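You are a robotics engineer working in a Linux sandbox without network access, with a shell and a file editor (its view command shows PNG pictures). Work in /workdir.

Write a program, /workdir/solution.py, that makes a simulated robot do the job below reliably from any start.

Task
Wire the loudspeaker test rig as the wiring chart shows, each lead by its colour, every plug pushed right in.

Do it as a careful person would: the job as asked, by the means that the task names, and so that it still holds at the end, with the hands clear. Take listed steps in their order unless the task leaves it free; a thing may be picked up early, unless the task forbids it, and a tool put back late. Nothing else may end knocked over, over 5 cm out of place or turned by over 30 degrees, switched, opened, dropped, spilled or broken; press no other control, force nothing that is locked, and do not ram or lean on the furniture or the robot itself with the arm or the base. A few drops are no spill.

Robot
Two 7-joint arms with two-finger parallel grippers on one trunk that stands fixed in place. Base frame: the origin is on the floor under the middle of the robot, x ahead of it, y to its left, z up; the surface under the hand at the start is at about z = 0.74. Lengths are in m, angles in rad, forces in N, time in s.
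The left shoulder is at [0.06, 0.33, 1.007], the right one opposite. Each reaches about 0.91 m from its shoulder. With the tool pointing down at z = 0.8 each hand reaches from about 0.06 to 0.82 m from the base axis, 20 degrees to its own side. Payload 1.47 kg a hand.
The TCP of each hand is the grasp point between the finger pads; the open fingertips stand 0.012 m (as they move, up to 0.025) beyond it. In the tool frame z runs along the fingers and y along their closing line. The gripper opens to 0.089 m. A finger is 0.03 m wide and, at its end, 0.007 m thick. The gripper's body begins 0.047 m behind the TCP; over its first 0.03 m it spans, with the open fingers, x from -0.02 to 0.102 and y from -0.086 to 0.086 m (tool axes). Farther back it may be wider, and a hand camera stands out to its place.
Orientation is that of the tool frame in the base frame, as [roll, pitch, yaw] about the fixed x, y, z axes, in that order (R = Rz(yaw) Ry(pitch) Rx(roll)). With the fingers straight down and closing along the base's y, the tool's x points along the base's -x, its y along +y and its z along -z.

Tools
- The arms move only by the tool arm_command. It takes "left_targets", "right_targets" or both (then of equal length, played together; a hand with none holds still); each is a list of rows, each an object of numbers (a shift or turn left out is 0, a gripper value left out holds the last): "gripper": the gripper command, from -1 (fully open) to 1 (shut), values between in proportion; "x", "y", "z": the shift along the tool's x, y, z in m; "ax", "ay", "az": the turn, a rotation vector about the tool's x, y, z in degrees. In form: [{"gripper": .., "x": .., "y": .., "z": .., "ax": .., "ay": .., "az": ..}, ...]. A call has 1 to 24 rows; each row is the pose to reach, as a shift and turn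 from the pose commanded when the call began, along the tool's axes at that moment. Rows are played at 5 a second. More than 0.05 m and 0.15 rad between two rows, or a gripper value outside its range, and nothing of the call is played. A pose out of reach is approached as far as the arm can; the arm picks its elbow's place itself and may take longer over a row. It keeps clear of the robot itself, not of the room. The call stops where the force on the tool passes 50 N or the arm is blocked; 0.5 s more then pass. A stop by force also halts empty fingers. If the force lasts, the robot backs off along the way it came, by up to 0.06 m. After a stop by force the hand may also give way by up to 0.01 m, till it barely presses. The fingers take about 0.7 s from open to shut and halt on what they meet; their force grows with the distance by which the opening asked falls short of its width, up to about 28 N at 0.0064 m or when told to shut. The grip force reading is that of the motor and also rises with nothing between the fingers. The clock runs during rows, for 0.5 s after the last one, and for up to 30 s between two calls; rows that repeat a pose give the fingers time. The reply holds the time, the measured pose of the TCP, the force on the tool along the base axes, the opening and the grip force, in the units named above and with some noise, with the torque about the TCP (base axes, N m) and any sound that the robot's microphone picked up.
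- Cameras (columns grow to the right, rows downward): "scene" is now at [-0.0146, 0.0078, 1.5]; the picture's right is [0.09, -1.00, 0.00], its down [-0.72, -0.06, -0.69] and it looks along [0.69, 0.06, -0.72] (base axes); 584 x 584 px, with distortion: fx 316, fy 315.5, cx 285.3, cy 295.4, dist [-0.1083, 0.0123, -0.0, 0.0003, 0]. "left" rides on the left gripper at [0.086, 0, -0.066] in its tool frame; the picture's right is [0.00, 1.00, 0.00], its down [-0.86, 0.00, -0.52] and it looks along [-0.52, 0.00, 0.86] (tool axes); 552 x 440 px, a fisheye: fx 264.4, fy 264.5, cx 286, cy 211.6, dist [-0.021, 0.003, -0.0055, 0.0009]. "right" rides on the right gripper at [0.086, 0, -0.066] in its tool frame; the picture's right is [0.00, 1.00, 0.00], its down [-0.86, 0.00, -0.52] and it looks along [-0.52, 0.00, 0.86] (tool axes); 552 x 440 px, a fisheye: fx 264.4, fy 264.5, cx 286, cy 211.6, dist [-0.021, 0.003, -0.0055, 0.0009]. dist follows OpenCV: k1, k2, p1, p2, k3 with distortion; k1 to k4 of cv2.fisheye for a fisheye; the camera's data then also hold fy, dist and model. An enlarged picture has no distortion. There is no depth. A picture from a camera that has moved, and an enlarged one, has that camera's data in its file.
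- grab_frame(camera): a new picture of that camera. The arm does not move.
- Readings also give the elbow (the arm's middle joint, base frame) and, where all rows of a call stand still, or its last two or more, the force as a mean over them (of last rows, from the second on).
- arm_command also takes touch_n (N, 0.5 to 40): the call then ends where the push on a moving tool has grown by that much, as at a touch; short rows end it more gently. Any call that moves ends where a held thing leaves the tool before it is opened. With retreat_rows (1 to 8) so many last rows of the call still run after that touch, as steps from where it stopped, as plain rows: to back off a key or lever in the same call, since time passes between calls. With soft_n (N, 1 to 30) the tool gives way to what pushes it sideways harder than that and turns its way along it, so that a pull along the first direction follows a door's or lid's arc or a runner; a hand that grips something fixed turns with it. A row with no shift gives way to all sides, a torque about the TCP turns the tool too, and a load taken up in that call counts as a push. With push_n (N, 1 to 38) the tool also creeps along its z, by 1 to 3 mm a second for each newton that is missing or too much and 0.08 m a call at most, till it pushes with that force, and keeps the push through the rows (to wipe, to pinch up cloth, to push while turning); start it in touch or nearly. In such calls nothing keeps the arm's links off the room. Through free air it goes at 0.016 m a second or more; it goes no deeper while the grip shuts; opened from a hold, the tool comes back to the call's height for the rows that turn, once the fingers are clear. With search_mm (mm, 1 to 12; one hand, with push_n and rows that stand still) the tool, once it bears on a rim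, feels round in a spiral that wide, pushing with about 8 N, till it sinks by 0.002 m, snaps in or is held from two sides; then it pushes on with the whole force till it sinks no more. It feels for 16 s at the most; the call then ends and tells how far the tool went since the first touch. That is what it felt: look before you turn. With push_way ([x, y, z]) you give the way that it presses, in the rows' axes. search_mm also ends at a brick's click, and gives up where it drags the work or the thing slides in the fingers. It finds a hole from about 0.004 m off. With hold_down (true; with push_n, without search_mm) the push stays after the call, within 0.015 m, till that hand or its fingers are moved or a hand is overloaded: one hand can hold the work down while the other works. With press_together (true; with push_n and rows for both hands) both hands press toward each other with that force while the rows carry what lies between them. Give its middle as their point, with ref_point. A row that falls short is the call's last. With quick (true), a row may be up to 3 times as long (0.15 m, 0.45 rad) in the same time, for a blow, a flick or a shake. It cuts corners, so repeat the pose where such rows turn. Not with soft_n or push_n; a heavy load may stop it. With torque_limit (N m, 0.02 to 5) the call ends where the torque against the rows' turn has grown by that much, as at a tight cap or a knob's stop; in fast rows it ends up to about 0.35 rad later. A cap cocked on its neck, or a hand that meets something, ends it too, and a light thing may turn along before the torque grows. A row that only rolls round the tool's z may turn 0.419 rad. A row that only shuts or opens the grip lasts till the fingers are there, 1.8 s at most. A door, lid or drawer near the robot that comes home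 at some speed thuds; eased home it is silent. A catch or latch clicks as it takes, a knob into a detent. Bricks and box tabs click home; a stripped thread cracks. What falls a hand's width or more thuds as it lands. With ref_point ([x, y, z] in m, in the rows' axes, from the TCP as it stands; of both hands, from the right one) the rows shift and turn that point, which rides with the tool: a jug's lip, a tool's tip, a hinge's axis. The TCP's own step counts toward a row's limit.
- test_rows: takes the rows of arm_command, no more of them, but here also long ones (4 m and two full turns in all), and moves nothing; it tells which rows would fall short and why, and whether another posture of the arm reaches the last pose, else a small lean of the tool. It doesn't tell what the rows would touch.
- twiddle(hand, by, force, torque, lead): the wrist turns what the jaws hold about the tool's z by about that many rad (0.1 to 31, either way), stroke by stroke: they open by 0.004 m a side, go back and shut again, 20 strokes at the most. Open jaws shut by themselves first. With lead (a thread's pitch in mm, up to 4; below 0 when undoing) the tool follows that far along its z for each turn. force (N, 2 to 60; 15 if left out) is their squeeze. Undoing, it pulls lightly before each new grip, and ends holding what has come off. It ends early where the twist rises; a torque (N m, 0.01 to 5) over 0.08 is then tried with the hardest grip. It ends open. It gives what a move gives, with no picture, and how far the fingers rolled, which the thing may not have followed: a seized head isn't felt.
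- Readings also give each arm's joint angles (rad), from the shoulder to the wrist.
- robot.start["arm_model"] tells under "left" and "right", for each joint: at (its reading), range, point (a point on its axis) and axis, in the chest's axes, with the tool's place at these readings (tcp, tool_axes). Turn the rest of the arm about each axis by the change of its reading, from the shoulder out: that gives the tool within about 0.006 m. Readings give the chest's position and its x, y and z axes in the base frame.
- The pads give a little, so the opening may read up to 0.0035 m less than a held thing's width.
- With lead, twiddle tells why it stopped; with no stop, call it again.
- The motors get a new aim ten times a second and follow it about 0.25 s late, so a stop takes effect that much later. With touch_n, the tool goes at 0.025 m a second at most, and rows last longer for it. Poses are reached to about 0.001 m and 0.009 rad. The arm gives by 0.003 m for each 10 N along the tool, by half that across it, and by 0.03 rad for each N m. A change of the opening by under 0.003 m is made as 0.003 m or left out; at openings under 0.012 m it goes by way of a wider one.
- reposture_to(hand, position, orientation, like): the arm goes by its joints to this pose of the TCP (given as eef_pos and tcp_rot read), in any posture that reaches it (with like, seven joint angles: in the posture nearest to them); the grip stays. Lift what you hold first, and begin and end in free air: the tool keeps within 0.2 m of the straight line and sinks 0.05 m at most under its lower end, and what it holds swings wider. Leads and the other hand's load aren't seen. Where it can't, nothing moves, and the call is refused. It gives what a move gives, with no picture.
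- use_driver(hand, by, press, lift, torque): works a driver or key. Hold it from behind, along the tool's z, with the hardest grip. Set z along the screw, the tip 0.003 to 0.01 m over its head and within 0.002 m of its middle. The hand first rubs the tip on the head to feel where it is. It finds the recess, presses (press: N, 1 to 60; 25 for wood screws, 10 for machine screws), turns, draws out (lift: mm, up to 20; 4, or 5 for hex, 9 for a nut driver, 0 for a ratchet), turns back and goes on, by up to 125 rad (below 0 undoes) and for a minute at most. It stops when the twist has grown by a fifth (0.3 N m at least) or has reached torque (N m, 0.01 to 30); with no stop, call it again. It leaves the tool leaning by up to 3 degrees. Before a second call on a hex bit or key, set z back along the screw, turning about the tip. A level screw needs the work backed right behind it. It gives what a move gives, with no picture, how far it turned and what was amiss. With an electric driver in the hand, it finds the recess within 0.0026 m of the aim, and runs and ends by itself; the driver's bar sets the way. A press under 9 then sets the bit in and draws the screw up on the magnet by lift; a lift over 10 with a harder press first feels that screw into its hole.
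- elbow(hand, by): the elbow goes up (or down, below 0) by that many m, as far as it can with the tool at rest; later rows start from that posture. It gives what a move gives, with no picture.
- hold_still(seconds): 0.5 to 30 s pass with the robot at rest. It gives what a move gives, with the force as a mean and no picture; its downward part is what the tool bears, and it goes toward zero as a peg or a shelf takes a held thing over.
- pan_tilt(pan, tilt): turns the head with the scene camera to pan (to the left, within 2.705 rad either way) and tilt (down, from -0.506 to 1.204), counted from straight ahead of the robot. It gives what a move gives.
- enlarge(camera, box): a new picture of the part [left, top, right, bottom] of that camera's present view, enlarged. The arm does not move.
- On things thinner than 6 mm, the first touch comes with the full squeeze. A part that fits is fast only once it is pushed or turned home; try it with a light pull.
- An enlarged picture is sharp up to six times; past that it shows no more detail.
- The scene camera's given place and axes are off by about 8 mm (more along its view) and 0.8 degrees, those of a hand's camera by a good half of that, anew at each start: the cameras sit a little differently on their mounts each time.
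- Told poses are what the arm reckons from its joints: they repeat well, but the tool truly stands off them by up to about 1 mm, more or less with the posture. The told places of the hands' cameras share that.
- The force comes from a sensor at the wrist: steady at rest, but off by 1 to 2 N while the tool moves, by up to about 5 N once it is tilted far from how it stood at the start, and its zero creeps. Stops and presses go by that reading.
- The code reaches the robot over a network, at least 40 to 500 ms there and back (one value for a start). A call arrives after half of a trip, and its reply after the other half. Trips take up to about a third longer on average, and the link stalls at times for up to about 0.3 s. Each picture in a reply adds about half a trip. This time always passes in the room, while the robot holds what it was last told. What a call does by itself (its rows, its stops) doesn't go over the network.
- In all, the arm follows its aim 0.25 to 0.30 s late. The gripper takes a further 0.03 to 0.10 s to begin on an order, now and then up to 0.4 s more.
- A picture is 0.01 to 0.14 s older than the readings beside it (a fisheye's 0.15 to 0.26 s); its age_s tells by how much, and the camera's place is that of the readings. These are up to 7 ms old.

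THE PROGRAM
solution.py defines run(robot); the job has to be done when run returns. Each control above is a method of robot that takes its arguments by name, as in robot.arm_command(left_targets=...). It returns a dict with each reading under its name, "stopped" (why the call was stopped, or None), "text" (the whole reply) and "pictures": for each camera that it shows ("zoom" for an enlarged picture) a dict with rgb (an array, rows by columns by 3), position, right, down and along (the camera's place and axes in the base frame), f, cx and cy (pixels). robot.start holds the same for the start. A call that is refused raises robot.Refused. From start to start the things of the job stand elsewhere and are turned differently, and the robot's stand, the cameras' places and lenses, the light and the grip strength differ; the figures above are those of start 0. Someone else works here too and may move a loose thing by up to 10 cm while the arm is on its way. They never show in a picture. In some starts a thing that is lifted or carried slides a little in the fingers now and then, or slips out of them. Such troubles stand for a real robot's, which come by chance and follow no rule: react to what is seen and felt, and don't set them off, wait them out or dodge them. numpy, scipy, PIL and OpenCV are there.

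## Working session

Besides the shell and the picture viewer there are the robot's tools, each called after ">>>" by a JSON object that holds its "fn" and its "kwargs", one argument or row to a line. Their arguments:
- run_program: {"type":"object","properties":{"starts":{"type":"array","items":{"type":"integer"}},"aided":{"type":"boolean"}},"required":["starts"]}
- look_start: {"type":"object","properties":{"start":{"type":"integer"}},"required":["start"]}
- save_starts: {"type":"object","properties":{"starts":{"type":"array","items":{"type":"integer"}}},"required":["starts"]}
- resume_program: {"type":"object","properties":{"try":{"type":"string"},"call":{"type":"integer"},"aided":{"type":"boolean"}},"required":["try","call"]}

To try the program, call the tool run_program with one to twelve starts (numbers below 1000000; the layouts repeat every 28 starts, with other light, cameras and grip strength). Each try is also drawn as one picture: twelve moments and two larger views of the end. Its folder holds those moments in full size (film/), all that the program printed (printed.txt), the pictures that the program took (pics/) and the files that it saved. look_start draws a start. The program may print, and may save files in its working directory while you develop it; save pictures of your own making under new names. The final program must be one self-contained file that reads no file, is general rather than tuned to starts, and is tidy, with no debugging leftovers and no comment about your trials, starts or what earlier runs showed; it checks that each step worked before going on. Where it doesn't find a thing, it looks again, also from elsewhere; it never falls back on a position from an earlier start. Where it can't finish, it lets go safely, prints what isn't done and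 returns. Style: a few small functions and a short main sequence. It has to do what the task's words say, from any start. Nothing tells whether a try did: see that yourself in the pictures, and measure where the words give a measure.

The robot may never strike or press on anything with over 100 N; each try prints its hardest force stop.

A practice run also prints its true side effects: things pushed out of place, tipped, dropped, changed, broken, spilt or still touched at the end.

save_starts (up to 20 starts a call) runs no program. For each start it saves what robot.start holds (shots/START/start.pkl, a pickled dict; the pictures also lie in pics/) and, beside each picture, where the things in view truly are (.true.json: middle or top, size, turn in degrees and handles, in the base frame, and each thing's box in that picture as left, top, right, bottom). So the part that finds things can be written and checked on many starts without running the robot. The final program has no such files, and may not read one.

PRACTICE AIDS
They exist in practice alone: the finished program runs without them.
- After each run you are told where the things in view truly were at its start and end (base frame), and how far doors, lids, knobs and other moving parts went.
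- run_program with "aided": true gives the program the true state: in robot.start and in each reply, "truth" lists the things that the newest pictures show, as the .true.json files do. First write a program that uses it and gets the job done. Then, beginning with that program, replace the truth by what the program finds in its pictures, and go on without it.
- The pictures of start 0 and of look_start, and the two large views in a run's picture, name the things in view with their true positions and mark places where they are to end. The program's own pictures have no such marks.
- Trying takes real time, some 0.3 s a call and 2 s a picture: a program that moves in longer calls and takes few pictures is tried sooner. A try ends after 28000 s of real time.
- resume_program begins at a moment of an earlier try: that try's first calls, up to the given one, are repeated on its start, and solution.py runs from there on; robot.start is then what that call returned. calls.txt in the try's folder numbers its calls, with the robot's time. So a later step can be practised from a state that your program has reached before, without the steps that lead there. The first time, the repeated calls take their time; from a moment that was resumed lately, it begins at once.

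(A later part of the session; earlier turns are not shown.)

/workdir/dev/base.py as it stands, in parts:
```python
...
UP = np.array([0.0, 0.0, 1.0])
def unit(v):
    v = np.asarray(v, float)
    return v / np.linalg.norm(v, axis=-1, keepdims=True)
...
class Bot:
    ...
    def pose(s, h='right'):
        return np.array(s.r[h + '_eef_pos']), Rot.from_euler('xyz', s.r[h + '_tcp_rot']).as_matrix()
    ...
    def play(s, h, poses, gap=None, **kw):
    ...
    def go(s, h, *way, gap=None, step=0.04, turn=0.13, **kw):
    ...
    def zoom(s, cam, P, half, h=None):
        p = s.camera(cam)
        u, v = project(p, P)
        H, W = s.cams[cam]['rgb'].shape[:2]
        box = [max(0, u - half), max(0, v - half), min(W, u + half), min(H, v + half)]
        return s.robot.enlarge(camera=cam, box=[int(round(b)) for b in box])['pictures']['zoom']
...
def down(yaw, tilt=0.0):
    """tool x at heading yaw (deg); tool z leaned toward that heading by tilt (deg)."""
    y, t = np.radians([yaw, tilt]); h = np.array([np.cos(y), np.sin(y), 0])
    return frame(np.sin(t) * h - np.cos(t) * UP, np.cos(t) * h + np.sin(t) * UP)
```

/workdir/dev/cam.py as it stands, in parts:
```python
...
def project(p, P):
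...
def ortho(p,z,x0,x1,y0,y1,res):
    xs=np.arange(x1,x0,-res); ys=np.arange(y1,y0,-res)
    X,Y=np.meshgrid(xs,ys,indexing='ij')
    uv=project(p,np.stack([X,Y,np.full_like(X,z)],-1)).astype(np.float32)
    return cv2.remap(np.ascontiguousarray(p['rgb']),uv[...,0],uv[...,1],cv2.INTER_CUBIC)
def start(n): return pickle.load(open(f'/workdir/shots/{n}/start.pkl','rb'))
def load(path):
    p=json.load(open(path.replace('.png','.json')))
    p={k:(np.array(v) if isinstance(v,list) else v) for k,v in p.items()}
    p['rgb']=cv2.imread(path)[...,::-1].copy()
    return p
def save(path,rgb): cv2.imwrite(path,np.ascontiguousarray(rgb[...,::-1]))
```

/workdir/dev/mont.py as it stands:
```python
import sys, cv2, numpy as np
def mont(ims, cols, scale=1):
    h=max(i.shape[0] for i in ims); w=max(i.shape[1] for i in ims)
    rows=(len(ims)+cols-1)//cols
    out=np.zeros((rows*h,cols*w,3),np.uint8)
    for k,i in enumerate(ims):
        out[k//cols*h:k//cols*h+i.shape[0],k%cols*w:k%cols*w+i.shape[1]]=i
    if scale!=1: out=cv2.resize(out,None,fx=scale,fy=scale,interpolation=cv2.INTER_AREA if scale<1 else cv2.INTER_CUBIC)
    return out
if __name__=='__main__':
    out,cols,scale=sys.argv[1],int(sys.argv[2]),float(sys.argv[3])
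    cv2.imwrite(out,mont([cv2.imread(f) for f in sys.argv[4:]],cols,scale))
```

View /workdir/view/a.png

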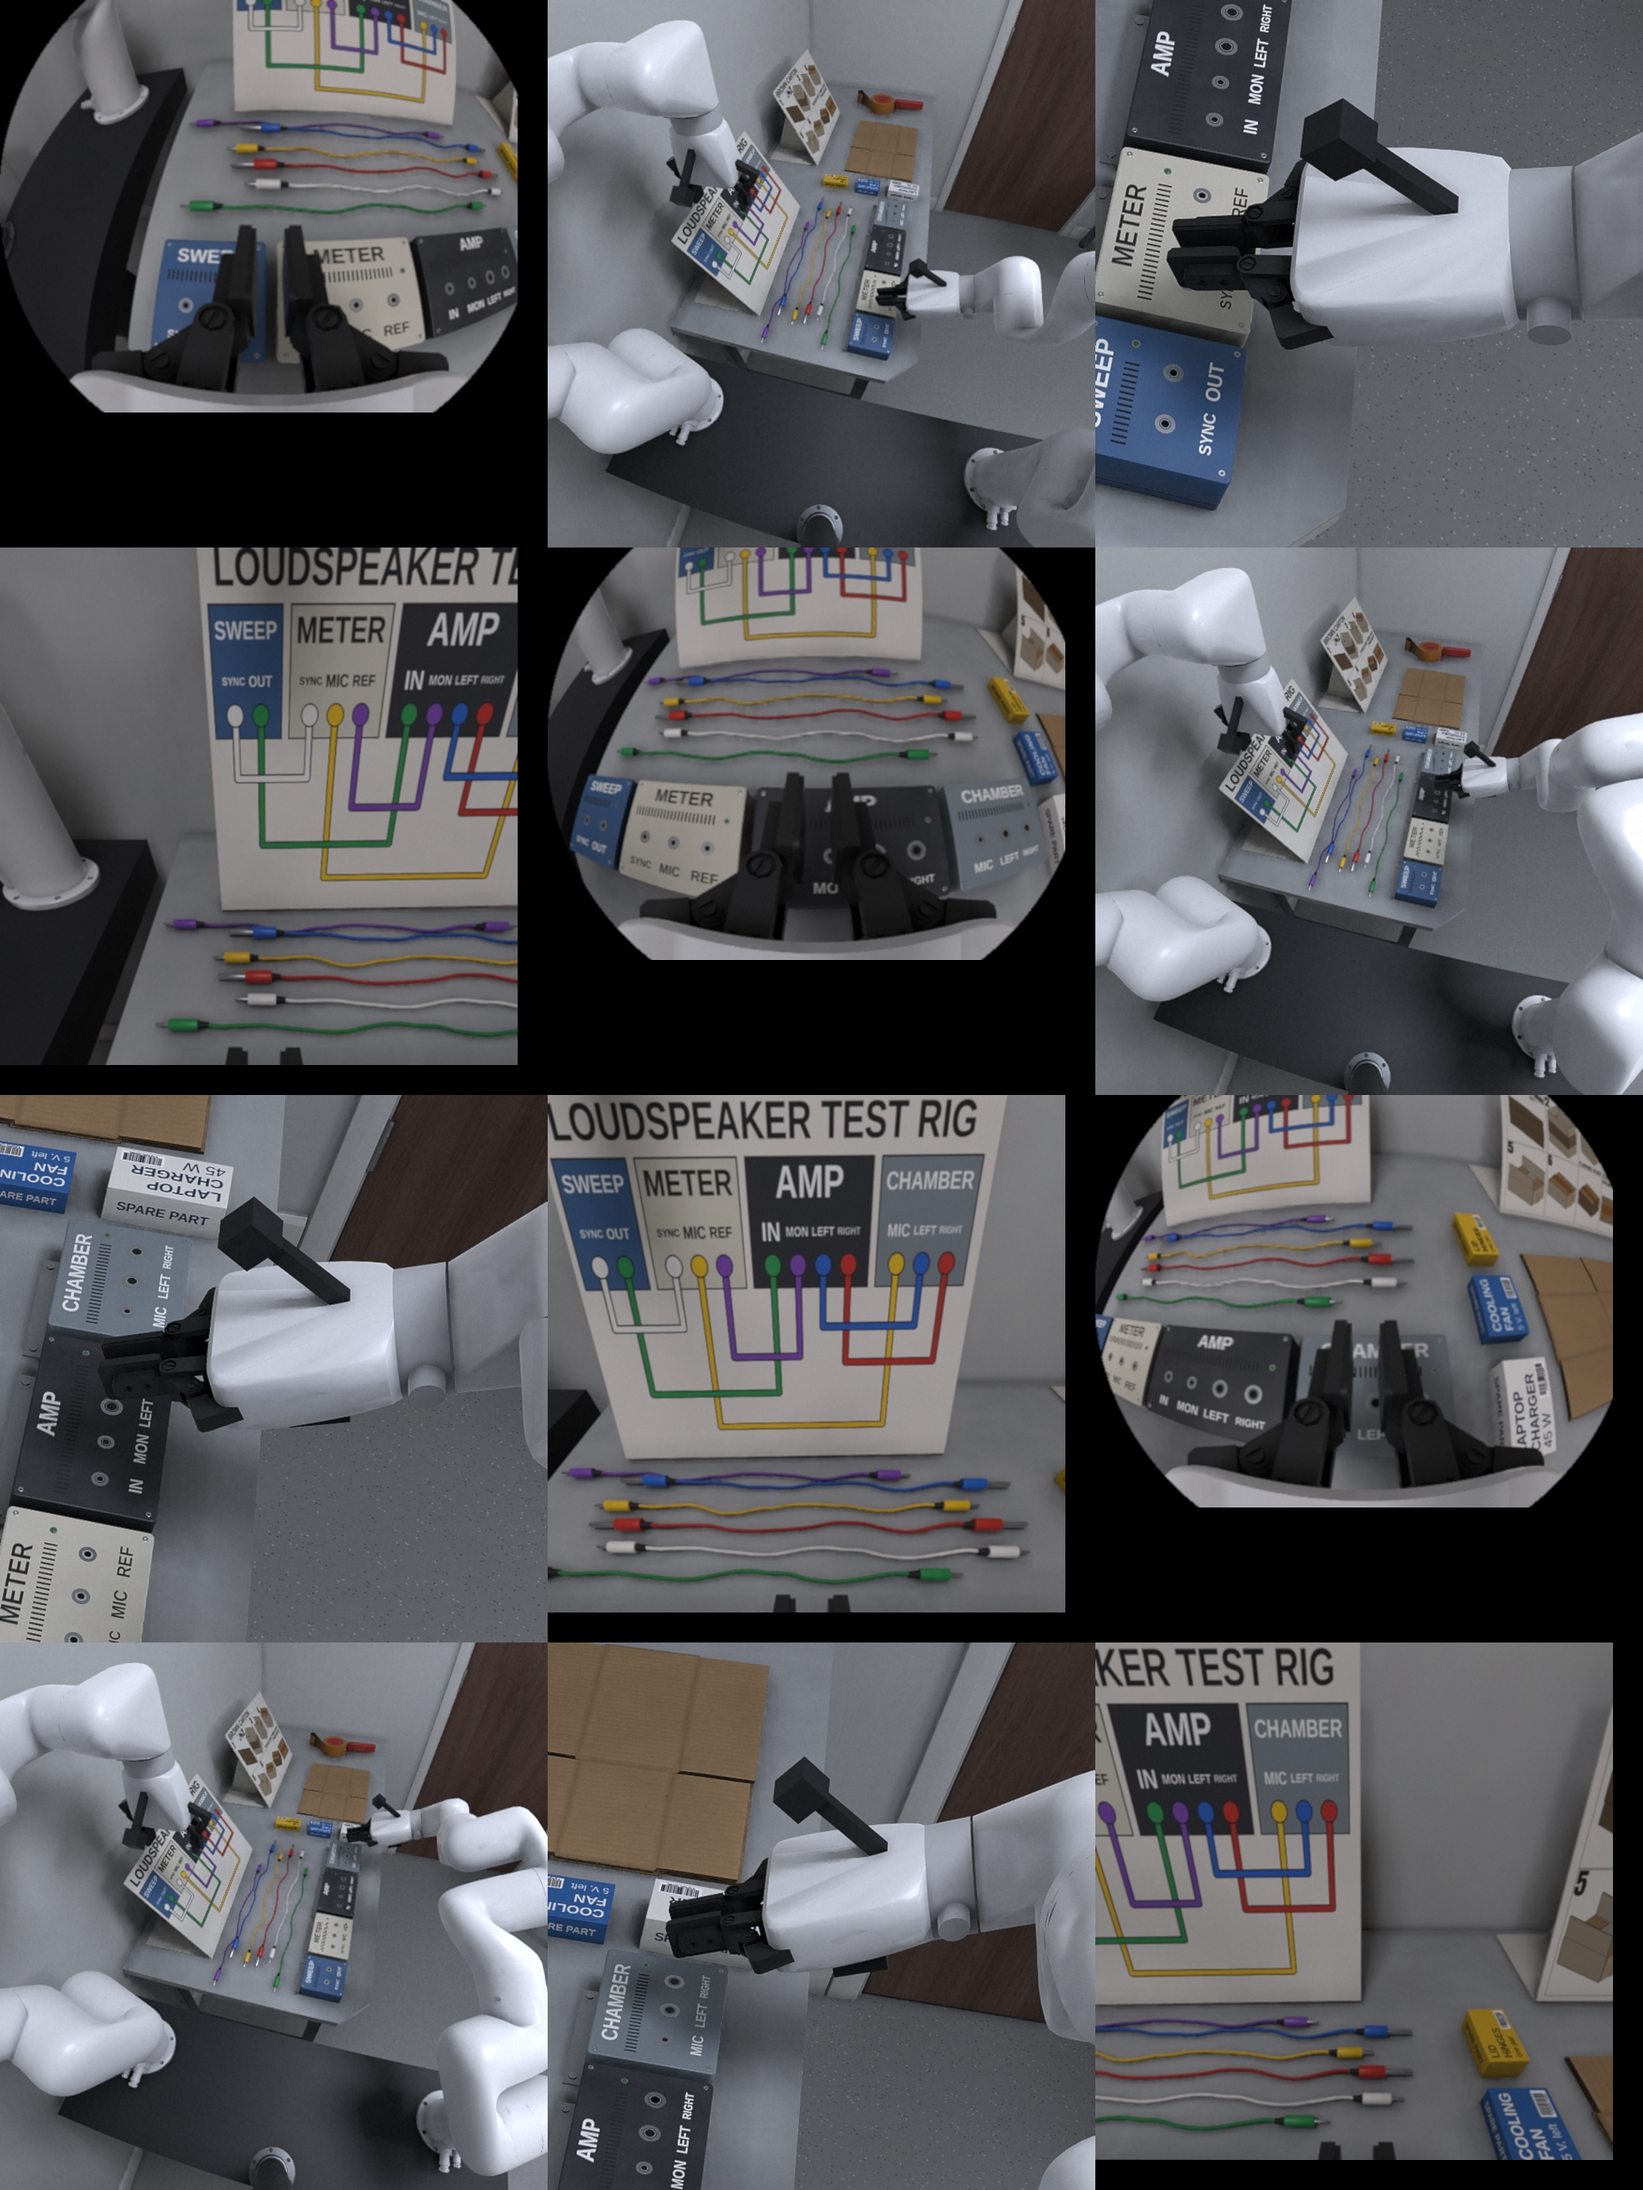

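```bash
cd /workdir; P=runs/005_start1/pics; python3 dev/mont.py view/b.png 3 0.85 $P/{005,008,012,017,020,024}_zoom.png; for f in 005 008 012 017 020 024; do cat $P/${f}_zoom.json; echo; done
```

```text
{"position": [0.3128, -0.0007, 0.9954], "right": [-0.0019, 1.0, -0.0004], "down": [0.8565, 0.0019, 0.5161], "along": [0.5161, 0.0007, -0.8565], "f": 493.2, "cx": 349.5, "cy": 473.4, "age_s": 0.24}
{"position": [0.4928, -0.0009, 0.9953], "right": [-0.0016, 1.0, -0.0006], "down": [0.8565, 0.0017, 0.5163], "along": [0.5163, 0.0003, -0.8565], "f": 493.2, "cx": 349.5, "cy": 473.4, "age_s": 0.232}
{"position": [0.5929, -0.0008, 0.9953], "right": [-0.0017, 1.0, -0.0001], "down": [0.8558, 0.0014, 0.5173], "along": [0.5173, 0.0008, -0.8558], "f": 560.5, "cx": 335.8, "cy": 245.6, "age_s": 0.241}
{"position": [0.6174, 0.032, 0.9967], "right": [0.5684, 0.8228, 0.0039], "down": [0.7017, -0.4872, 0.5198], "along": [0.4296, -0.2927, -0.8543], "f": 564.6, "cx": 229.9, "cy": 312.2, "age_s": 0.226}
{"position": [0.5503, 0.0361, 0.9953], "right": [1.0, -0.0007, -0.0042], "down": [0.0016, -0.855, 0.5188], "along": [-0.0039, -0.5188, -0.8549], "f": 500.2, "cx": 275.8, "cy": 469.2, "age_s": 0.238}
{"position": [0.3589, 0.0356, 0.9955], "right": [1.0, 0.0023, 0.0023], "down": [0.0007, -0.856, 0.5169], "along": [0.0031, -0.5169, -0.856], "f": 499.9, "cx": 278.8, "cy": 469.4, "age_s": 0.221}
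```

View /workdir/view/b.png

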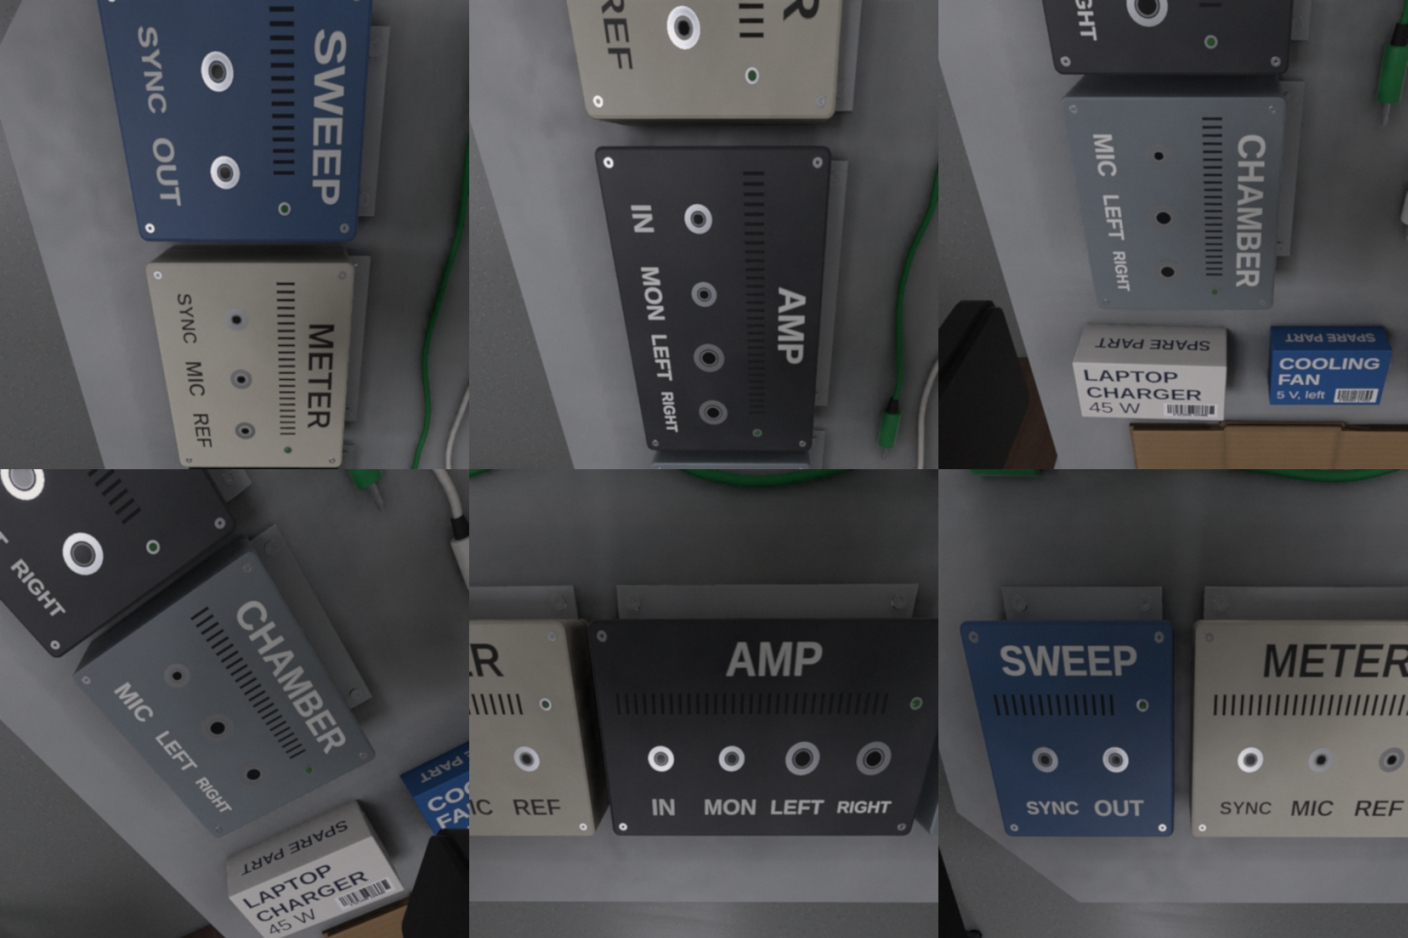

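```bash
cd /workdir/dev; cat > tri.py <<'E'
from cam import *
P='/workdir/runs/005_start1/pics/'
names=['005','008','012','017','020','024']
pics=[load(P+n+'_zoom.png') for n in names]
def px(k,x,y): return (k,(x/0.85-552*(k%3),y/0.85-552*(k//3)))
def ray(p,uv):
    d=p['along']+p['right']*(uv[0]-p['cx'])/p['f']+p['down']*(uv[1]-p['cy'])/p['f']; return d/np.linalg.norm(d)
def tri(obs):
    A=np.zeros((3,3));b=np.zeros(3)
    for k,uv in obs:
        d=ray(pics[k],uv);M=np.eye(3)-np.outer(d,d);A+=M;b+=M@pics[k]['position']
    return np.linalg.solve(A,b)
pts={'s1':[px(0,217,71),px(5,1045,759)],'s2':[px(0,225,172),px(5,1115,759)],'m1':[px(0,236,319),px(5,1250,759)],'m2':[px(0,241,379),px(5,1321,759)],'m3':[px(0,245,431),px(5,1391,759),px(1,684,27),px(4,526,758)],
'a1':[px(1,698,218),px(4,661,758)],'a2':[px(1,704,294),px(4,731,758)],'a3':[px(1,709,358),px(4,802,758)],'a4':[px(1,713,412),px(4,874,758),px(3,82,553)],
'c1':[px(2,1158,156),px(3,177,675)],'c2':[px(2,1163,217),px(3,217,728)],'c3':[px(2,1167,271),px(3,253,774)],
'sw_scr':[px(0,150,228),px(5,1162,827)],'sw_scr2':[px(0,344,228),px(5,1159,636)],'amp_scr':[px(1,608,162),px(4,623,827)],'amp_scr2':[px(1,818,162),px(4,602,636)],'fl':[px(1,847,161),px(4,617,585)]}
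for k,o in pts.items(): print(k,tri(o).round(4))
E
python3 tri.py
python3 - <<'E'
import json,glob
for n in range(28):
    th={}
    for c in ('scene','left','right'):
        for t in json.load(open(f'/workdir/shots/{n}/pics/000_{c}.true.json'))['things']:
            if 'plug' in t['name']: th[(t['name'][:3],tuple(t['centre']))]=1
    import pickle
    s=pickle.load(open(f'/workdir/shots/{n}/start.pkl','rb'))
    print(n,s['left_eef_pos'],s['right_eef_pos'],s['right_joint angles'][6],'x',min(k[1][0] for k in th),max(k[1][0] for k in th),'y',min(k[1][1] for k in th),max(k[1][1] for k in th),'z',min(k[1][2] for k in th),max(k[1][2] for k in th),len(th))
E
```

```text
s1 [ 0.2814 -0.0393  0.7446]
s2 [ 0.3233 -0.039   0.7453]
m1 [ 0.4039 -0.0393  0.7442]
m2 [ 0.4461 -0.039   0.7446]
m3 [ 0.4593 -0.0287  0.7903]
a1 [ 0.5244 -0.0378  0.75  ]
a2 [ 0.5652 -0.0373  0.7521]
a3 [ 0.6061 -0.0371  0.7526]
a4 [ 0.6263 -0.0282  0.79  ]
c1 [ 0.6988 -0.035   0.7651]
c2 [ 0.7376 -0.0352  0.7648]
c3 [ 0.7767 -0.0352  0.7645]
sw_scr [ 0.3506 -0.0829  0.7466]
sw_scr2 [0.3506 0.0251 0.7438]
amp_scr [ 0.4983 -0.0806  0.7531]
amp_scr2 [0.4981 0.025  0.7519]
fl [0.4986 0.0486 0.6982]
0 [0.4336, 0.1625, 1.062] [0.5084, -0.2586, 0.9941] -2.546 x 0.494 0.908 y -0.304 0.067 z 0.746 0.747 10
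1 [0.3909, 0.2487, 1.0623] [0.3875, -0.0574, 1.0925] -2.459 x 0.284 0.755 y 0.083 0.217 z 0.746 0.747 10
2 [0.4741, 0.3493, 1.0503] [0.4623, 0.0132, 1.1003] -2.409 x 0.308 0.762 y 0.116 0.261 z 0.746 0.747 10
3 [0.4629, 0.4431, 1.0356] [0.4627, 0.0007, 1.0167] -2.426 x 0.277 0.748 y 0.117 0.286 z 0.746 0.747 10
4 [0.4263, 0.3369, 1.0193] [0.4616, -0.0325, 1.0074] -2.494 x 0.33 0.772 y 0.116 0.255 z 0.746 0.747 10
5 [0.4563, 0.3013, 1.0327] [0.3819, -0.0871, 1.0918] -2.468 x 0.282 0.801 y 0.077 0.205 z 0.746 0.747 10
6 [0.3692, 0.4061, 1.1036] [0.3886, -0.0456, 1.07] -2.436 x 0.32 0.784 y 0.116 0.282 z 0.746 0.747 10
7 [0.3897, 0.2495, 1.053] [0.3906, -0.036, 1.0706] -2.424 x 0.301 0.787 y 0.064 0.205 z 0.746 0.747 10
8 [0.3896, 0.2497, 1.0978] [0.4525, -0.0925, 1.022] -2.602 x 0.268 0.751 y 0.062 0.192 z 0.746 0.751 10
9 [0.4008, 0.5002, 1.0353] [0.4628, 0.0155, 1.0252] -2.41 x 0.342 0.832 y 0.219 0.355 z 0.746 0.747 10
10 [0.3873, 0.4548, 1.0666] [0.3893, 0.0411, 1.0479] -2.293 x 0.33 0.748 y 0.177 0.305 z 0.746 0.747 10
11 [0.4298, 0.4752, 1.0105] [0.3902, 0.0322, 1.0677] -2.306 x 0.341 0.829 y 0.214 0.357 z 0.746 0.747 10
12 [0.4863, 0.4014, 1.0016] [0.4599, -0.0507, 1.0002] -2.527 x 0.28 0.801 y 0.081 0.223 z 0.746 0.747 10
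13 [0.371, 0.3845, 1.0707] [0.4616, -0.0317, 1.0065] -2.489 x 0.33 0.822 y 0.115 0.323 z 0.746 0.747 10
14 [0.4409, 0.3494, 1.0992] [0.525, -0.0542, 1.0387] -2.522 x 0.285 0.764 y 0.113 0.255 z 0.746 0.747 10
15 [0.3723, 0.4869, 1.0712] [0.4629, 0.0106, 1.0392] -2.417 x 0.315 0.761 y 0.217 0.385 z 0.746 0.747 10
16 [0.4477, 0.458, 1.0189] [0.3882, -0.0533, 1.0911] -2.45 x 0.33 0.748 y 0.117 0.255 z 0.746 0.747 10
17 [0.382, 0.5201, 1.1036] [0.4548, 0.0851, 1.017] -2.309 x 0.305 0.778 y 0.216 0.355 z 0.746 0.747 10
18 [0.463, 0.0077, 1.0852] [0.4333, -0.3658, 1.051] -2.615 x 0.368 0.745 y -0.384 -0.023 z 0.746 0.747 10
19 [0.4626, 0.443, 1.0281] [0.3906, 0.0259, 1.0891] -2.32 x 0.339 0.798 y 0.165 0.306 z 0.746 0.747 10
20 [0.4188, 0.5149, 1.1033] [0.4628, 0.0117, 1.0474] -2.412 x 0.321 0.796 y 0.187 0.355 z 0.746 0.748 10
21 [0.5386, 0.3341, 1.0374] [0.3886, -0.0492, 1.0978] -2.442 x 0.294 0.779 y 0.063 0.209 z 0.746 0.747 10
22 [0.3973, 0.3567, 1.0617] [0.3905, -0.0273, 1.0681] -2.407 x 0.268 0.78 y 0.036 0.205 z 0.746 0.748 10
23 [0.4106, 0.4919, 1.0207] [0.4617, -0.0291, 1.0191] -2.485 x 0.33 0.807 y 0.144 0.305 z 0.746 0.747 10
24 [0.4822, 0.3621, 1.0666] [0.3864, -0.0633, 1.056] -2.461 x 0.315 0.784 y 0.076 0.205 z 0.746 0.747 10
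25 [0.3497, 0.3813, 1.0987] [0.462, -0.0269, 1.0453] -2.48 x 0.33 0.748 y 0.131 0.255 z 0.746 0.747 10
26 [0.4014, 0.42, 1.0477] [0.39, -0.0342, 1.0809] -2.421 x 0.301 0.78 y 0.111 0.262 z 0.746 0.747 10
27 [0.4097, 0.4851, 1.0747] [0.3904, -0.0348, 1.0667] -2.417 x 0.346 0.809 y 0.166 0.322 z 0.746 0.747 10
```

```bash
cd /workdir/dev; cat > kin.py <<'E'
import numpy as np
from scipy.spatial.transform import Rotation as Rot
class Kin:
    def __init__(s, start, side):
        m = start['arm_model'][side]
        C = np.array(start['chest axes']).T; c = np.array(start['chest position'])
        s.at = np.array(m['at']); s.lim = np.array(m['range'])
        s.pts = np.array(m['point']) @ C.T + c; s.ax = np.array(m['axis']) @ C.T
        s.ax /= np.linalg.norm(s.ax, axis=1, keepdims=True)
        s.tcp = C @ m['tcp'] + c; s.R0 = C @ np.array(m['tool_axes']).T
        s.K = np.array([np.cross(np.eye(3), a) for a in s.ax]); s.K2 = s.K @ s.K
    def fk(s, q):
        d = q - s.at
        Rs = np.eye(3) + np.sin(d)[:, None, None] * s.K + (1 - np.cos(d))[:, None, None] * s.K2
        R = np.eye(3); t = np.zeros(3); P = np.empty((7, 3)); A = np.empty((7, 3))
        for i in range(7):
            P[i] = R @ s.pts[i] + t; A[i] = R @ s.ax[i]
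            R = R @ Rs[i]; t = P[i] - R @ s.pts[i]
        return R @ s.tcp + t, R @ s.R0, P, A
    def ik(s, p, R, q, it=60):
        q = np.array(q, float)
        for _ in range(it):
            t, M, P, A = s.fk(q)
            e = np.r_[p - t, 0.3 * Rot.from_matrix(R @ M.T).as_rotvec()]
            if np.linalg.norm(e) < 3e-4: break
            J = np.vstack([np.cross(A, t - P).T, 0.3 * A.T])
            dq = J.T @ np.linalg.solve(J @ J.T + 1e-3 * np.eye(6), e)
            q = np.clip(q + dq * min(1, 0.3 / np.abs(dq).max()), s.lim[:, 0], s.lim[:, 1])
        return q, np.linalg.norm(e)
E
cat > reach.py <<'E'
from kin import *; from cam import start; from base import down
s=start(1)
for side in ('left','right'):
    k=Kin(s,side); k.lim[6]=[-99,99]
    t,R,P,A=k.fk(k.at); print(np.linalg.norm(np.diff(np.vstack([P,t]),axis=0),axis=1).round(4))
    q0=k.at
    for name,yaw,tilt,z in [('far A0',180,0,.765),('far A15',180,-15,.765),('far A25',180,-25,.765),('near A15',0,-15,.765),('near A25',0,-25,.765),('ins75 h90',90,75,.85),('ins75 h60',60,75,.85),('ins75 h-90',-90,75,.85),('ins75 h-60',-60,75,.85),('ins75 h-45',-45,75,.85)]:
        out=[]
        for y in (-0.4,-0.3,-0.15,-0.03,0.12,0.25,0.39):
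            best=None;q=q0
            for x in np.arange(0.25,1.0,0.01):
                q2,e=k.ik(np.array([x,y,z]),down(yaw,tilt),q,150)
                if e<1e-3: best=x;q=q2
                elif best: break
            out.append(None if best is None else round(float(best),2))
        print(side,name,out)
E
python3 reach.py
```

```text
[0.     0.293  0.0525 0.3512 0.     0.1232 0.1498]
left far A0 [None, 0.42, 0.6, 0.69, 0.75, 0.78, 0.78]
left far A15 [None, 0.48, 0.66, 0.75, 0.81, 0.84, 0.84]
left far A25 [None, 0.51, 0.7, 0.78, 0.85, 0.74, 0.87]
left near A15 [None, 0.35, 0.53, 0.62, 0.68, 0.71, 0.71]
left near A25 [None, 0.31, 0.49, 0.58, 0.64, 0.67, 0.67]
left ins75 h90 [None, None, None, 0.39, 0.6, 0.69, 0.75]
left ins75 h60 [None, None, 0.26, 0.61, 0.76, 0.83, 0.87]
left ins75 h-90 [0.54, 0.64, 0.73, 0.76, 0.77, 0.75, 0.7]
left ins75 h-60 [0.56, 0.68, 0.8, 0.85, 0.88, 0.88, 0.84]
left ins75 h-45 [0.57, 0.42, 0.42, 0.87, 0.25, 0.8, 0.9]
[0.     0.293  0.0524 0.3513 0.     0.1231 0.1498]
right far A0 [0.78, 0.78, 0.76, 0.72, 0.63, 0.49, None]
right far A15 [0.84, 0.7, 0.82, 0.78, 0.69, 0.55, None]
right far A25 [0.87, 0.88, 0.85, 0.81, 0.72, 0.59, 0.25]
right near A15 [0.71, 0.71, 0.69, 0.65, 0.56, 0.43, None]
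right near A25 [0.67, 0.67, 0.65, 0.61, 0.52, 0.38, None]
right ins75 h90 [0.7, 0.74, 0.77, 0.77, 0.74, 0.67, 0.55]
right ins75 h60 [0.84, 0.87, 0.75, 0.87, 0.82, 0.73, 0.58]
right ins75 h-90 [0.75, 0.72, 0.62, 0.49, None, None, None]
right ins75 h-60 [0.87, 0.85, 0.78, 0.68, 0.43, None, None]
right ins75 h-45 [0.92, 0.9, 0.85, 0.77, 0.59, None, None]
```

```bash
cd /workdir/dev; cat > ba0.py <<'E'
from cam import *
from mont import mont
from scipy.optimize import least_squares
from scipy.spatial.transform import Rotation as Rot
P='/workdir/runs/005_start1/pics/'
pics=[load(P+n+'_zoom.png') for n in ['005','008','012','017','020','024']]+[load(P+n+'_right.png') for n in ['004','007','011','019','023','026','031','036']]
def patch(p,c,half,res):
    g=np.arange(-half,half+res/2,res); X,Y=np.meshgrid(g,g)
    uv=project(p,np.stack([c[0]+X,c[1]+Y,np.full_like(X,c[2])],-1)).astype(np.float32)
    return cv2.remap(p['rgb'],uv[...,0],uv[...,1],cv2.INTER_CUBIC),uv
def ring(p,c,search=0.012,rad=0.0085,res=0.0004):
    im,uv=patch(p,c,search+rad,res)
    H,W=p['rgb'].shape[:2]
    g=cv2.GaussianBlur(im.astype(np.float32).mean(2),(0,0),0.7)
    n=int(round(rad/res)); yy,xx=np.mgrid[-n:n+1,-n:n+1]; r=np.hypot(xx,yy)
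    disk=(r<=n).astype(np.float32); N=disk.sum()
    f=lambda a,k: cv2.filter2D(a,-1,k)[n:-n,n:-n]
    m=f(g,disk/N); var=f(g*g,disk/N)-m*m; ex=0
    for k in range(0,n):
        K=((r>k-(k==0))&(r<=k+1)).astype(np.float32); ex=ex+K.sum()/N*(f(g,K/K.sum())-m)**2
    s=ex/(var+20)
    i,j=np.unravel_index(s.argmax(),s.shape)
    if not(0<i<s.shape[0]-1 and 0<j<s.shape[1]-1): return None,0,im
    di=(s[i-1,j]-s[i+1,j])/(2*(s[i-1,j]-2*s[i,j]+s[i+1,j])); dj=(s[i,j-1]-s[i,j+1])/(2*(s[i,j-1]-2*s[i,j]+s[i,j+1]))
    q=c+np.array([(j+dj)*res-search,(i+di)*res-search,0])
    u=project(p,q)
    if not(15<u[0]<W-15 and 15<u[1]<H-15): return None,0,im
    return u,s[i,j],im
def fix(p,e):
    R=np.column_stack([p['right'],p['down'],p['along']]); U,_,V=np.linalg.svd(R); R=U@V
    q=dict(p); q['position']=p['position']+R@e[:3]; R=R@Rot.from_rotvec(e[3:]).as_matrix()
    q['right'],q['down'],q['along']=R.T; return q
S=np.array([[x,-0.029,z] for x,z in [(0.289,.79),(0.323,.79),(0.391,.79),(0.425,.79),(0.459,.79),(0.524,.79),(0.558,.79),(0.592,.79),(0.626,.79),(0.69,.78),(0.724,.78),(0.758,.78)]])
e=np.zeros(6)
for it in range(3):
    obs=[]
    for k,p in enumerate(pics):
        for i in range(12):
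            u,s,im=ring(fix(p,e),S[i],0.012 if it==0 else 0.004)
            if s>0.6: obs.append((k,i,u))
    def res(v):
        F=[fix(p,v[:6]) for p in pics]; T=v[6:].reshape(-1,3)
        return np.r_[np.concatenate([project(F[k],T[i])-u for k,i,u in obs]),v[:3]/0.005*0.5,v[3:6]/0.008*0.5]
    r=least_squares(res,np.r_[e,S.ravel()],loss='soft_l1',f_scale=0.7,x_scale=1e-3)
    e=r.x[:6];S=r.x[6:].reshape(-1,3); print(len(obs),np.median(np.abs(r.fun)),np.abs(r.fun).max(),e.round(4))
print(S.round(4),np.bincount([o[1] for o in obs]))
ims=[]
for k,z in ((4,S[5,2]),(5,S[0,2]),(2,S[10,2])):
    ims.append(ortho(fix(pics[k],e),z,0.24,0.80,-0.08,0.07,0.0004).transpose(1,0,2)[:,::-1])
save('/workdir/view/a.png',np.vstack(ims))
E
python3 ba0.py
```

```text
88 0.34137047214398025 7.433320787028492 [ 0.0002  0.0034  0.0108  0.0038 -0.0068 -0.0036]
92 0.34087012771543357 1.6428277261363462 [ 0.0003  0.004   0.0108  0.006  -0.007  -0.0032]
96 0.3244652244865449 1.657055570386035 [ 0.0002  0.0041  0.0108  0.0063 -0.0066 -0.0032]
[[ 0.295  -0.033   0.7857]
 [ 0.329  -0.0329  0.7858]
 [ 0.394  -0.0327  0.7857]
 [ 0.4279 -0.0328  0.7854]
 [ 0.4621 -0.033   0.7848]
 [ 0.5272 -0.0329  0.7846]
 [ 0.5613 -0.0328  0.7846]
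 [ 0.5953 -0.0327  0.7847]
 [ 0.6293 -0.0325  0.7848]
 [ 0.6947 -0.0325  0.7844]
 [ 0.729  -0.0325  0.7841]
 [ 0.7631 -0.0324  0.7842]] [ 7  6  7  8 11  8  9  9 10  7  7  7]
```

View /workdir/view/a.png

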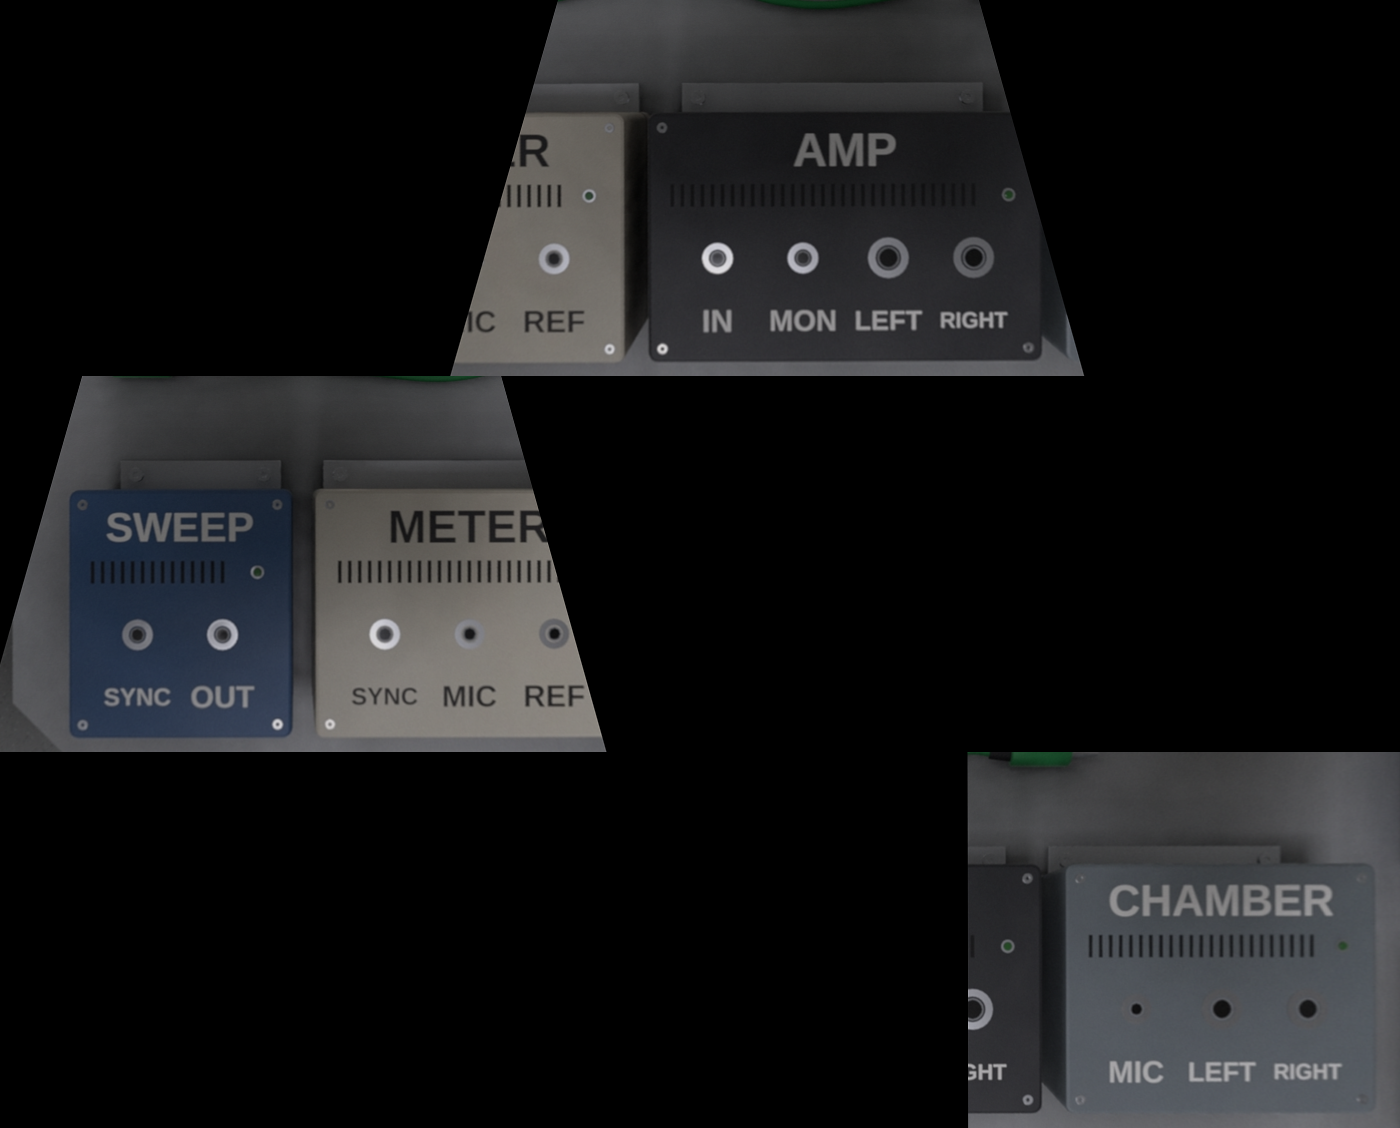

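```bash
cd /workdir; cat > dev/e2.py <<'E'
SOCK=[np.array([0.295+u/1000,-0.033,0.785]) for u in (0,34,99,133,167,232,266,300,334,399,433,467)]
def truth(b,col):
    r=b.robot.grab_frame(camera='scene')
    T=[t for t in r['truth'] if t['name'].startswith(col)]
    for t in T: print(t)
    ends=np.array([t for t in T if 'lead' in t['name']][0]['corners'])
    out=[]
    for t in T:
        if 'plug' in t['name']:
            c=np.array(t['centre']); e=ends[np.argmin(np.linalg.norm(ends-c,axis=1))]; a=unit(c-e); L=t['size'][2]
            out.append((c+a*(L/2-(L-0.038)),a,L-0.038,t['size'][0]))
    return out
def do(b,h,plug,S,head,al=15):
    front,a,pin,dia=plug
    yaw=np.degrees(np.arctan2(-a[1],-a[0])); R=down(yaw,-al)
    corner=front-a*0.032; corner[2]=0.741
    p=corner-R@[0.015,0,0.0245]
    p0,R0=b.cmd[h]
    b.go(h,(np.r_[p[:2],0.92]*0.5+p0*0.5,down(-90)),(p+UP*0.1,R),gap=0.024)
    b.go(h,(p+UP*0.008,R))
    b.robot.grab_frame(camera=h)
    b.go(h,(p-UP*0.005,R),touch_n=3,step=0.004)
    q,_=b.pose(h); print('touch',q-p)
    p[2]=q[2]+0.0012
    b.go(h,(p,R)); b.go(h,(p,R),gap=0)
    q,Q=b.pose(h); tip=Q.T@(front+a*pin-q); ax=Q.T@a; print('tip',tip,ax)
    b.zoom(h,front,70)
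    b.go(h,(p+UP*0.1,R))
    b.zoom(h,b.pose(h)[0]+R@tip,70); b.robot.grab_frame(camera='scene')
    R=down(head,90-al); p=S-R@tip
    b.go(h,(p+UP*0.03,R)); b.go(h,(p+UP*0.004,R))
    b.zoom(h,S,60); b.zoom('scene',S+UP*0.02,40); b.robot.grab_frame(camera=h)
    b.go(h,(p-UP*0.01,R),touch_n=3,step=0.003); print('depth',b.pose(h)[0]-p)
    b.zoom(h,S,60); b.zoom('scene',S+UP*0.02,40)
    for k in range(1):
        r=b.play(h,[b.cmd[h]]*5,push_n=25,search_mm=4,push_way=list(map(float,R.T@-UP))); print('depth',b.pose(h)[0]-p)
    b.zoom(h,S,60); b.zoom('scene',S+UP*0.02,40)
    b.go(h,b.cmd[h],gap=0.024)
    q,Q=b.cmd[h]
    b.go(h,(q-Q[:,2]*0.05,Q),(q-Q[:,2]*0.07+UP*0.1,Q))
    b.zoom('scene',S+UP*0.02,100)
def run(robot):
    b=Bot(robot)
    b.go('right',([0.35,-0.4,1.1],down(180)))
    P=sorted(truth(b,'green'),key=lambda p:p[0][0])
    do(b,'left',P[1],SOCK[5],-90)
    P=sorted(truth(b,'green'),key=lambda p:p[0][0])
    do(b,'left',P[0],SOCK[1],-90)
    truth(b,'green')
E
cat dev/base.py dev/e2.py > solution.py
```

```text
(no output)
```

>>> {"fn": "run_program", "kwargs": {
  "starts": [1],
  "aided": true
}}

```text
start 1: the program ran to its end; ended at 91 s after 53 calls; force stops 0; side effects: none; picture: runs/006_start1/film.png
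truly, at the start (base frame, m): green lead middle [0.476, 0.083, 0.743]; green plug middle [0.284, 0.085, 0.746], turned -93.0 degrees; green plug middle [0.67, 0.083, 0.746], turned 92.0 degrees; white lead middle [0.551, 0.112, 0.743]; white plug middle [0.358, 0.115, 0.746], turned -94.0 degrees; white plug middle [0.744, 0.11, 0.746], turned 91.0 degrees; red lead middle [0.547, 0.145, 0.743]; red plug middle [0.346, 0.145, 0.747], turned -93.0 degrees; red plug middle [0.748, 0.146, 0.747], turned 92.0 degrees; yellow lead middle [0.523, 0.175, 0.743]; yellow plug middle [0.33, 0.175, 0.746], turned 102.0 degrees; yellow plug middle [0.716, 0.175, 0.746], turned 96.0 degrees; blue lead middle [0.554, 0.213, 0.743]; blue plug middle [0.353, 0.217, 0.747], turned -94.0 degrees; blue plug middle [0.755, 0.21, 0.747], turned 92.0 degrees; purple lead middle [0.456, 0.231, 0.743]
truly, at the end (base frame, m): green lead middle [0.431, -0.056, 0.898]; green plug middle [0.33, -0.036, 0.809], turned -122.0 degrees; green plug middle [0.531, -0.035, 0.809], turned 99.0 degrees; white lead middle [0.551, 0.112, 0.743]; white plug middle [0.358, 0.115, 0.746], turned -95.0 degrees; white plug middle [0.744, 0.11, 0.746], turned 92.0 degrees; red lead middle [0.547, 0.145, 0.743]; red plug middle [0.346, 0.145, 0.747], turned -93.0 degrees; red plug middle [0.748, 0.146, 0.747], turned 92.0 degrees; yellow lead middle [0.523, 0.175, 0.743]; yellow plug middle [0.33, 0.175, 0.746], turned 102.0 degrees; yellow plug middle [0.716, 0.175, 0.746], turned 96.0 degrees; blue lead middle [0.554, 0.213, 0.743]; blue plug middle [0.353, 0.217, 0.747], turned -94.0 degrees; blue plug middle [0.755, 0.21, 0.747], turned 92.0 degrees; purple lead middle [0.456, 0.231, 0.743]
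p None F [0.3, 0.0, -0.4] gap 0.0121 28.4 q [0.26, 0.173, 0.531, 2.484, -0.112, 0.777, 0.134] {'hardest press of base, trunk or arm so far': '58 N', 'stops so far': 4}
tip [-0.0273501   0.00018144  0.03619383] [-0.84920154 -0.00107645  0.52806778]
play left 3 t 60.6 err 0.0004 0.0038 stop None F [0.3, -0.2, -0.5] gap 0.0121 27.9 q [0.246, -0.106, 0.548, 2.409, 0.07, 1.089, -0.007] {'hardest press of base, trunk or arm so far': '58 N', 'stops so far': 4}
play left 14 t 64.8 err 0.0005 0.0053 stop None F [0.2, -0.2, -0.8] gap 0.0121 28.4 q [0.541, 0.155, -0.103, 2.686, 1.922, 1.21, -2.838] {'hardest press of base, trunk or arm so far': '58 N', 'stops so far': 4}
play left 1 t 65.8 err 0.0009 0.0028 stop None F [0.1, -0.3, -0.9] gap 0.0121 27.7 q [0.532, 0.262, -0.099, 2.658, 1.944, 1.243, -2.915] {'hardest press of base, trunk or arm so far': '58 N', 'stops so far': 4}
play left 5 t 67.9 err 0.0127 0.0031 stop stopped in row 3 (left hand): the force on the tool changed by as much as was asked; the commanded pose now lies on the row's line, as far along as the tool got F [-0.1, -0.2, -0.5] gap 0.0121 27.9 q [0.532, 0.262, -0.099, 2.658, 1.946, 1.241, -2.916] {'hardest press of base, trunk or arm so far': '58 N', 'stops so far': 4}
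depth [-0.00018144 -0.00018183  0.00271418]
play left 5 t 86.0 err 0.0051 0.0800 stop None F [1.5, -10.5, 2.1] gap 0.0121 27.3 q [0.513, 0.279, -0.073, 2.697, 2.046, 1.274, -3.0] {'the left tool went since the first touch': [-0.0028, 0.0014, -0.0022], 'hardest press of base, trunk or arm so far': '58 N', 'stops so far': 4}
depth [-0.00108144  0.00191817 -0.00188582]
play left 1 t 88.2 err 0.0002 0.0010 stop None F [0.0, -0.7, -0.7] gap 0.0236 0.0 q [0.513, 0.281, -0.073, 2.697, 2.047, 1.274, -3.0] {'hardest press of base, trunk or arm so far': '58 N', 'stops so far': 4}
play left 5 t 90.0 err 0.0045 0.0222 stop None F [0.2, -0.4, -0.7] gap 0.0236 0.1 q [0.384, -0.328, -0.176, 2.889, 1.648, 1.152, -2.56] {'hardest press of base, trunk or arm so far': '58 N', 'stops so far': 4}
{'name': 'green lead', 'centre': [0.431, -0.056, 0.898], 'corners': [[0.33, -0.038, 0.838], [0.335, -0.046, 0.87], [0.531, -0.048, 0.879], [0.534, -0.037, 0.833]], 'top_z': 0.936}
{'name': 'green plug', 'centre': [0.33, -0.036, 0.809], 'size': [0.012, 0.012, 0.052], 'yaw': -122.0, 'tilt': 6, 'foot_top_z': [0.782, 0.836]}
{'name': 'green plug', 'centre': [0.531, -0.035, 0.809], 'size': [0.012, 0.012, 0.052], 'yaw': 99.0, 'tilt': 9, 'foot_top_z': [0.782, 0.836]}
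```

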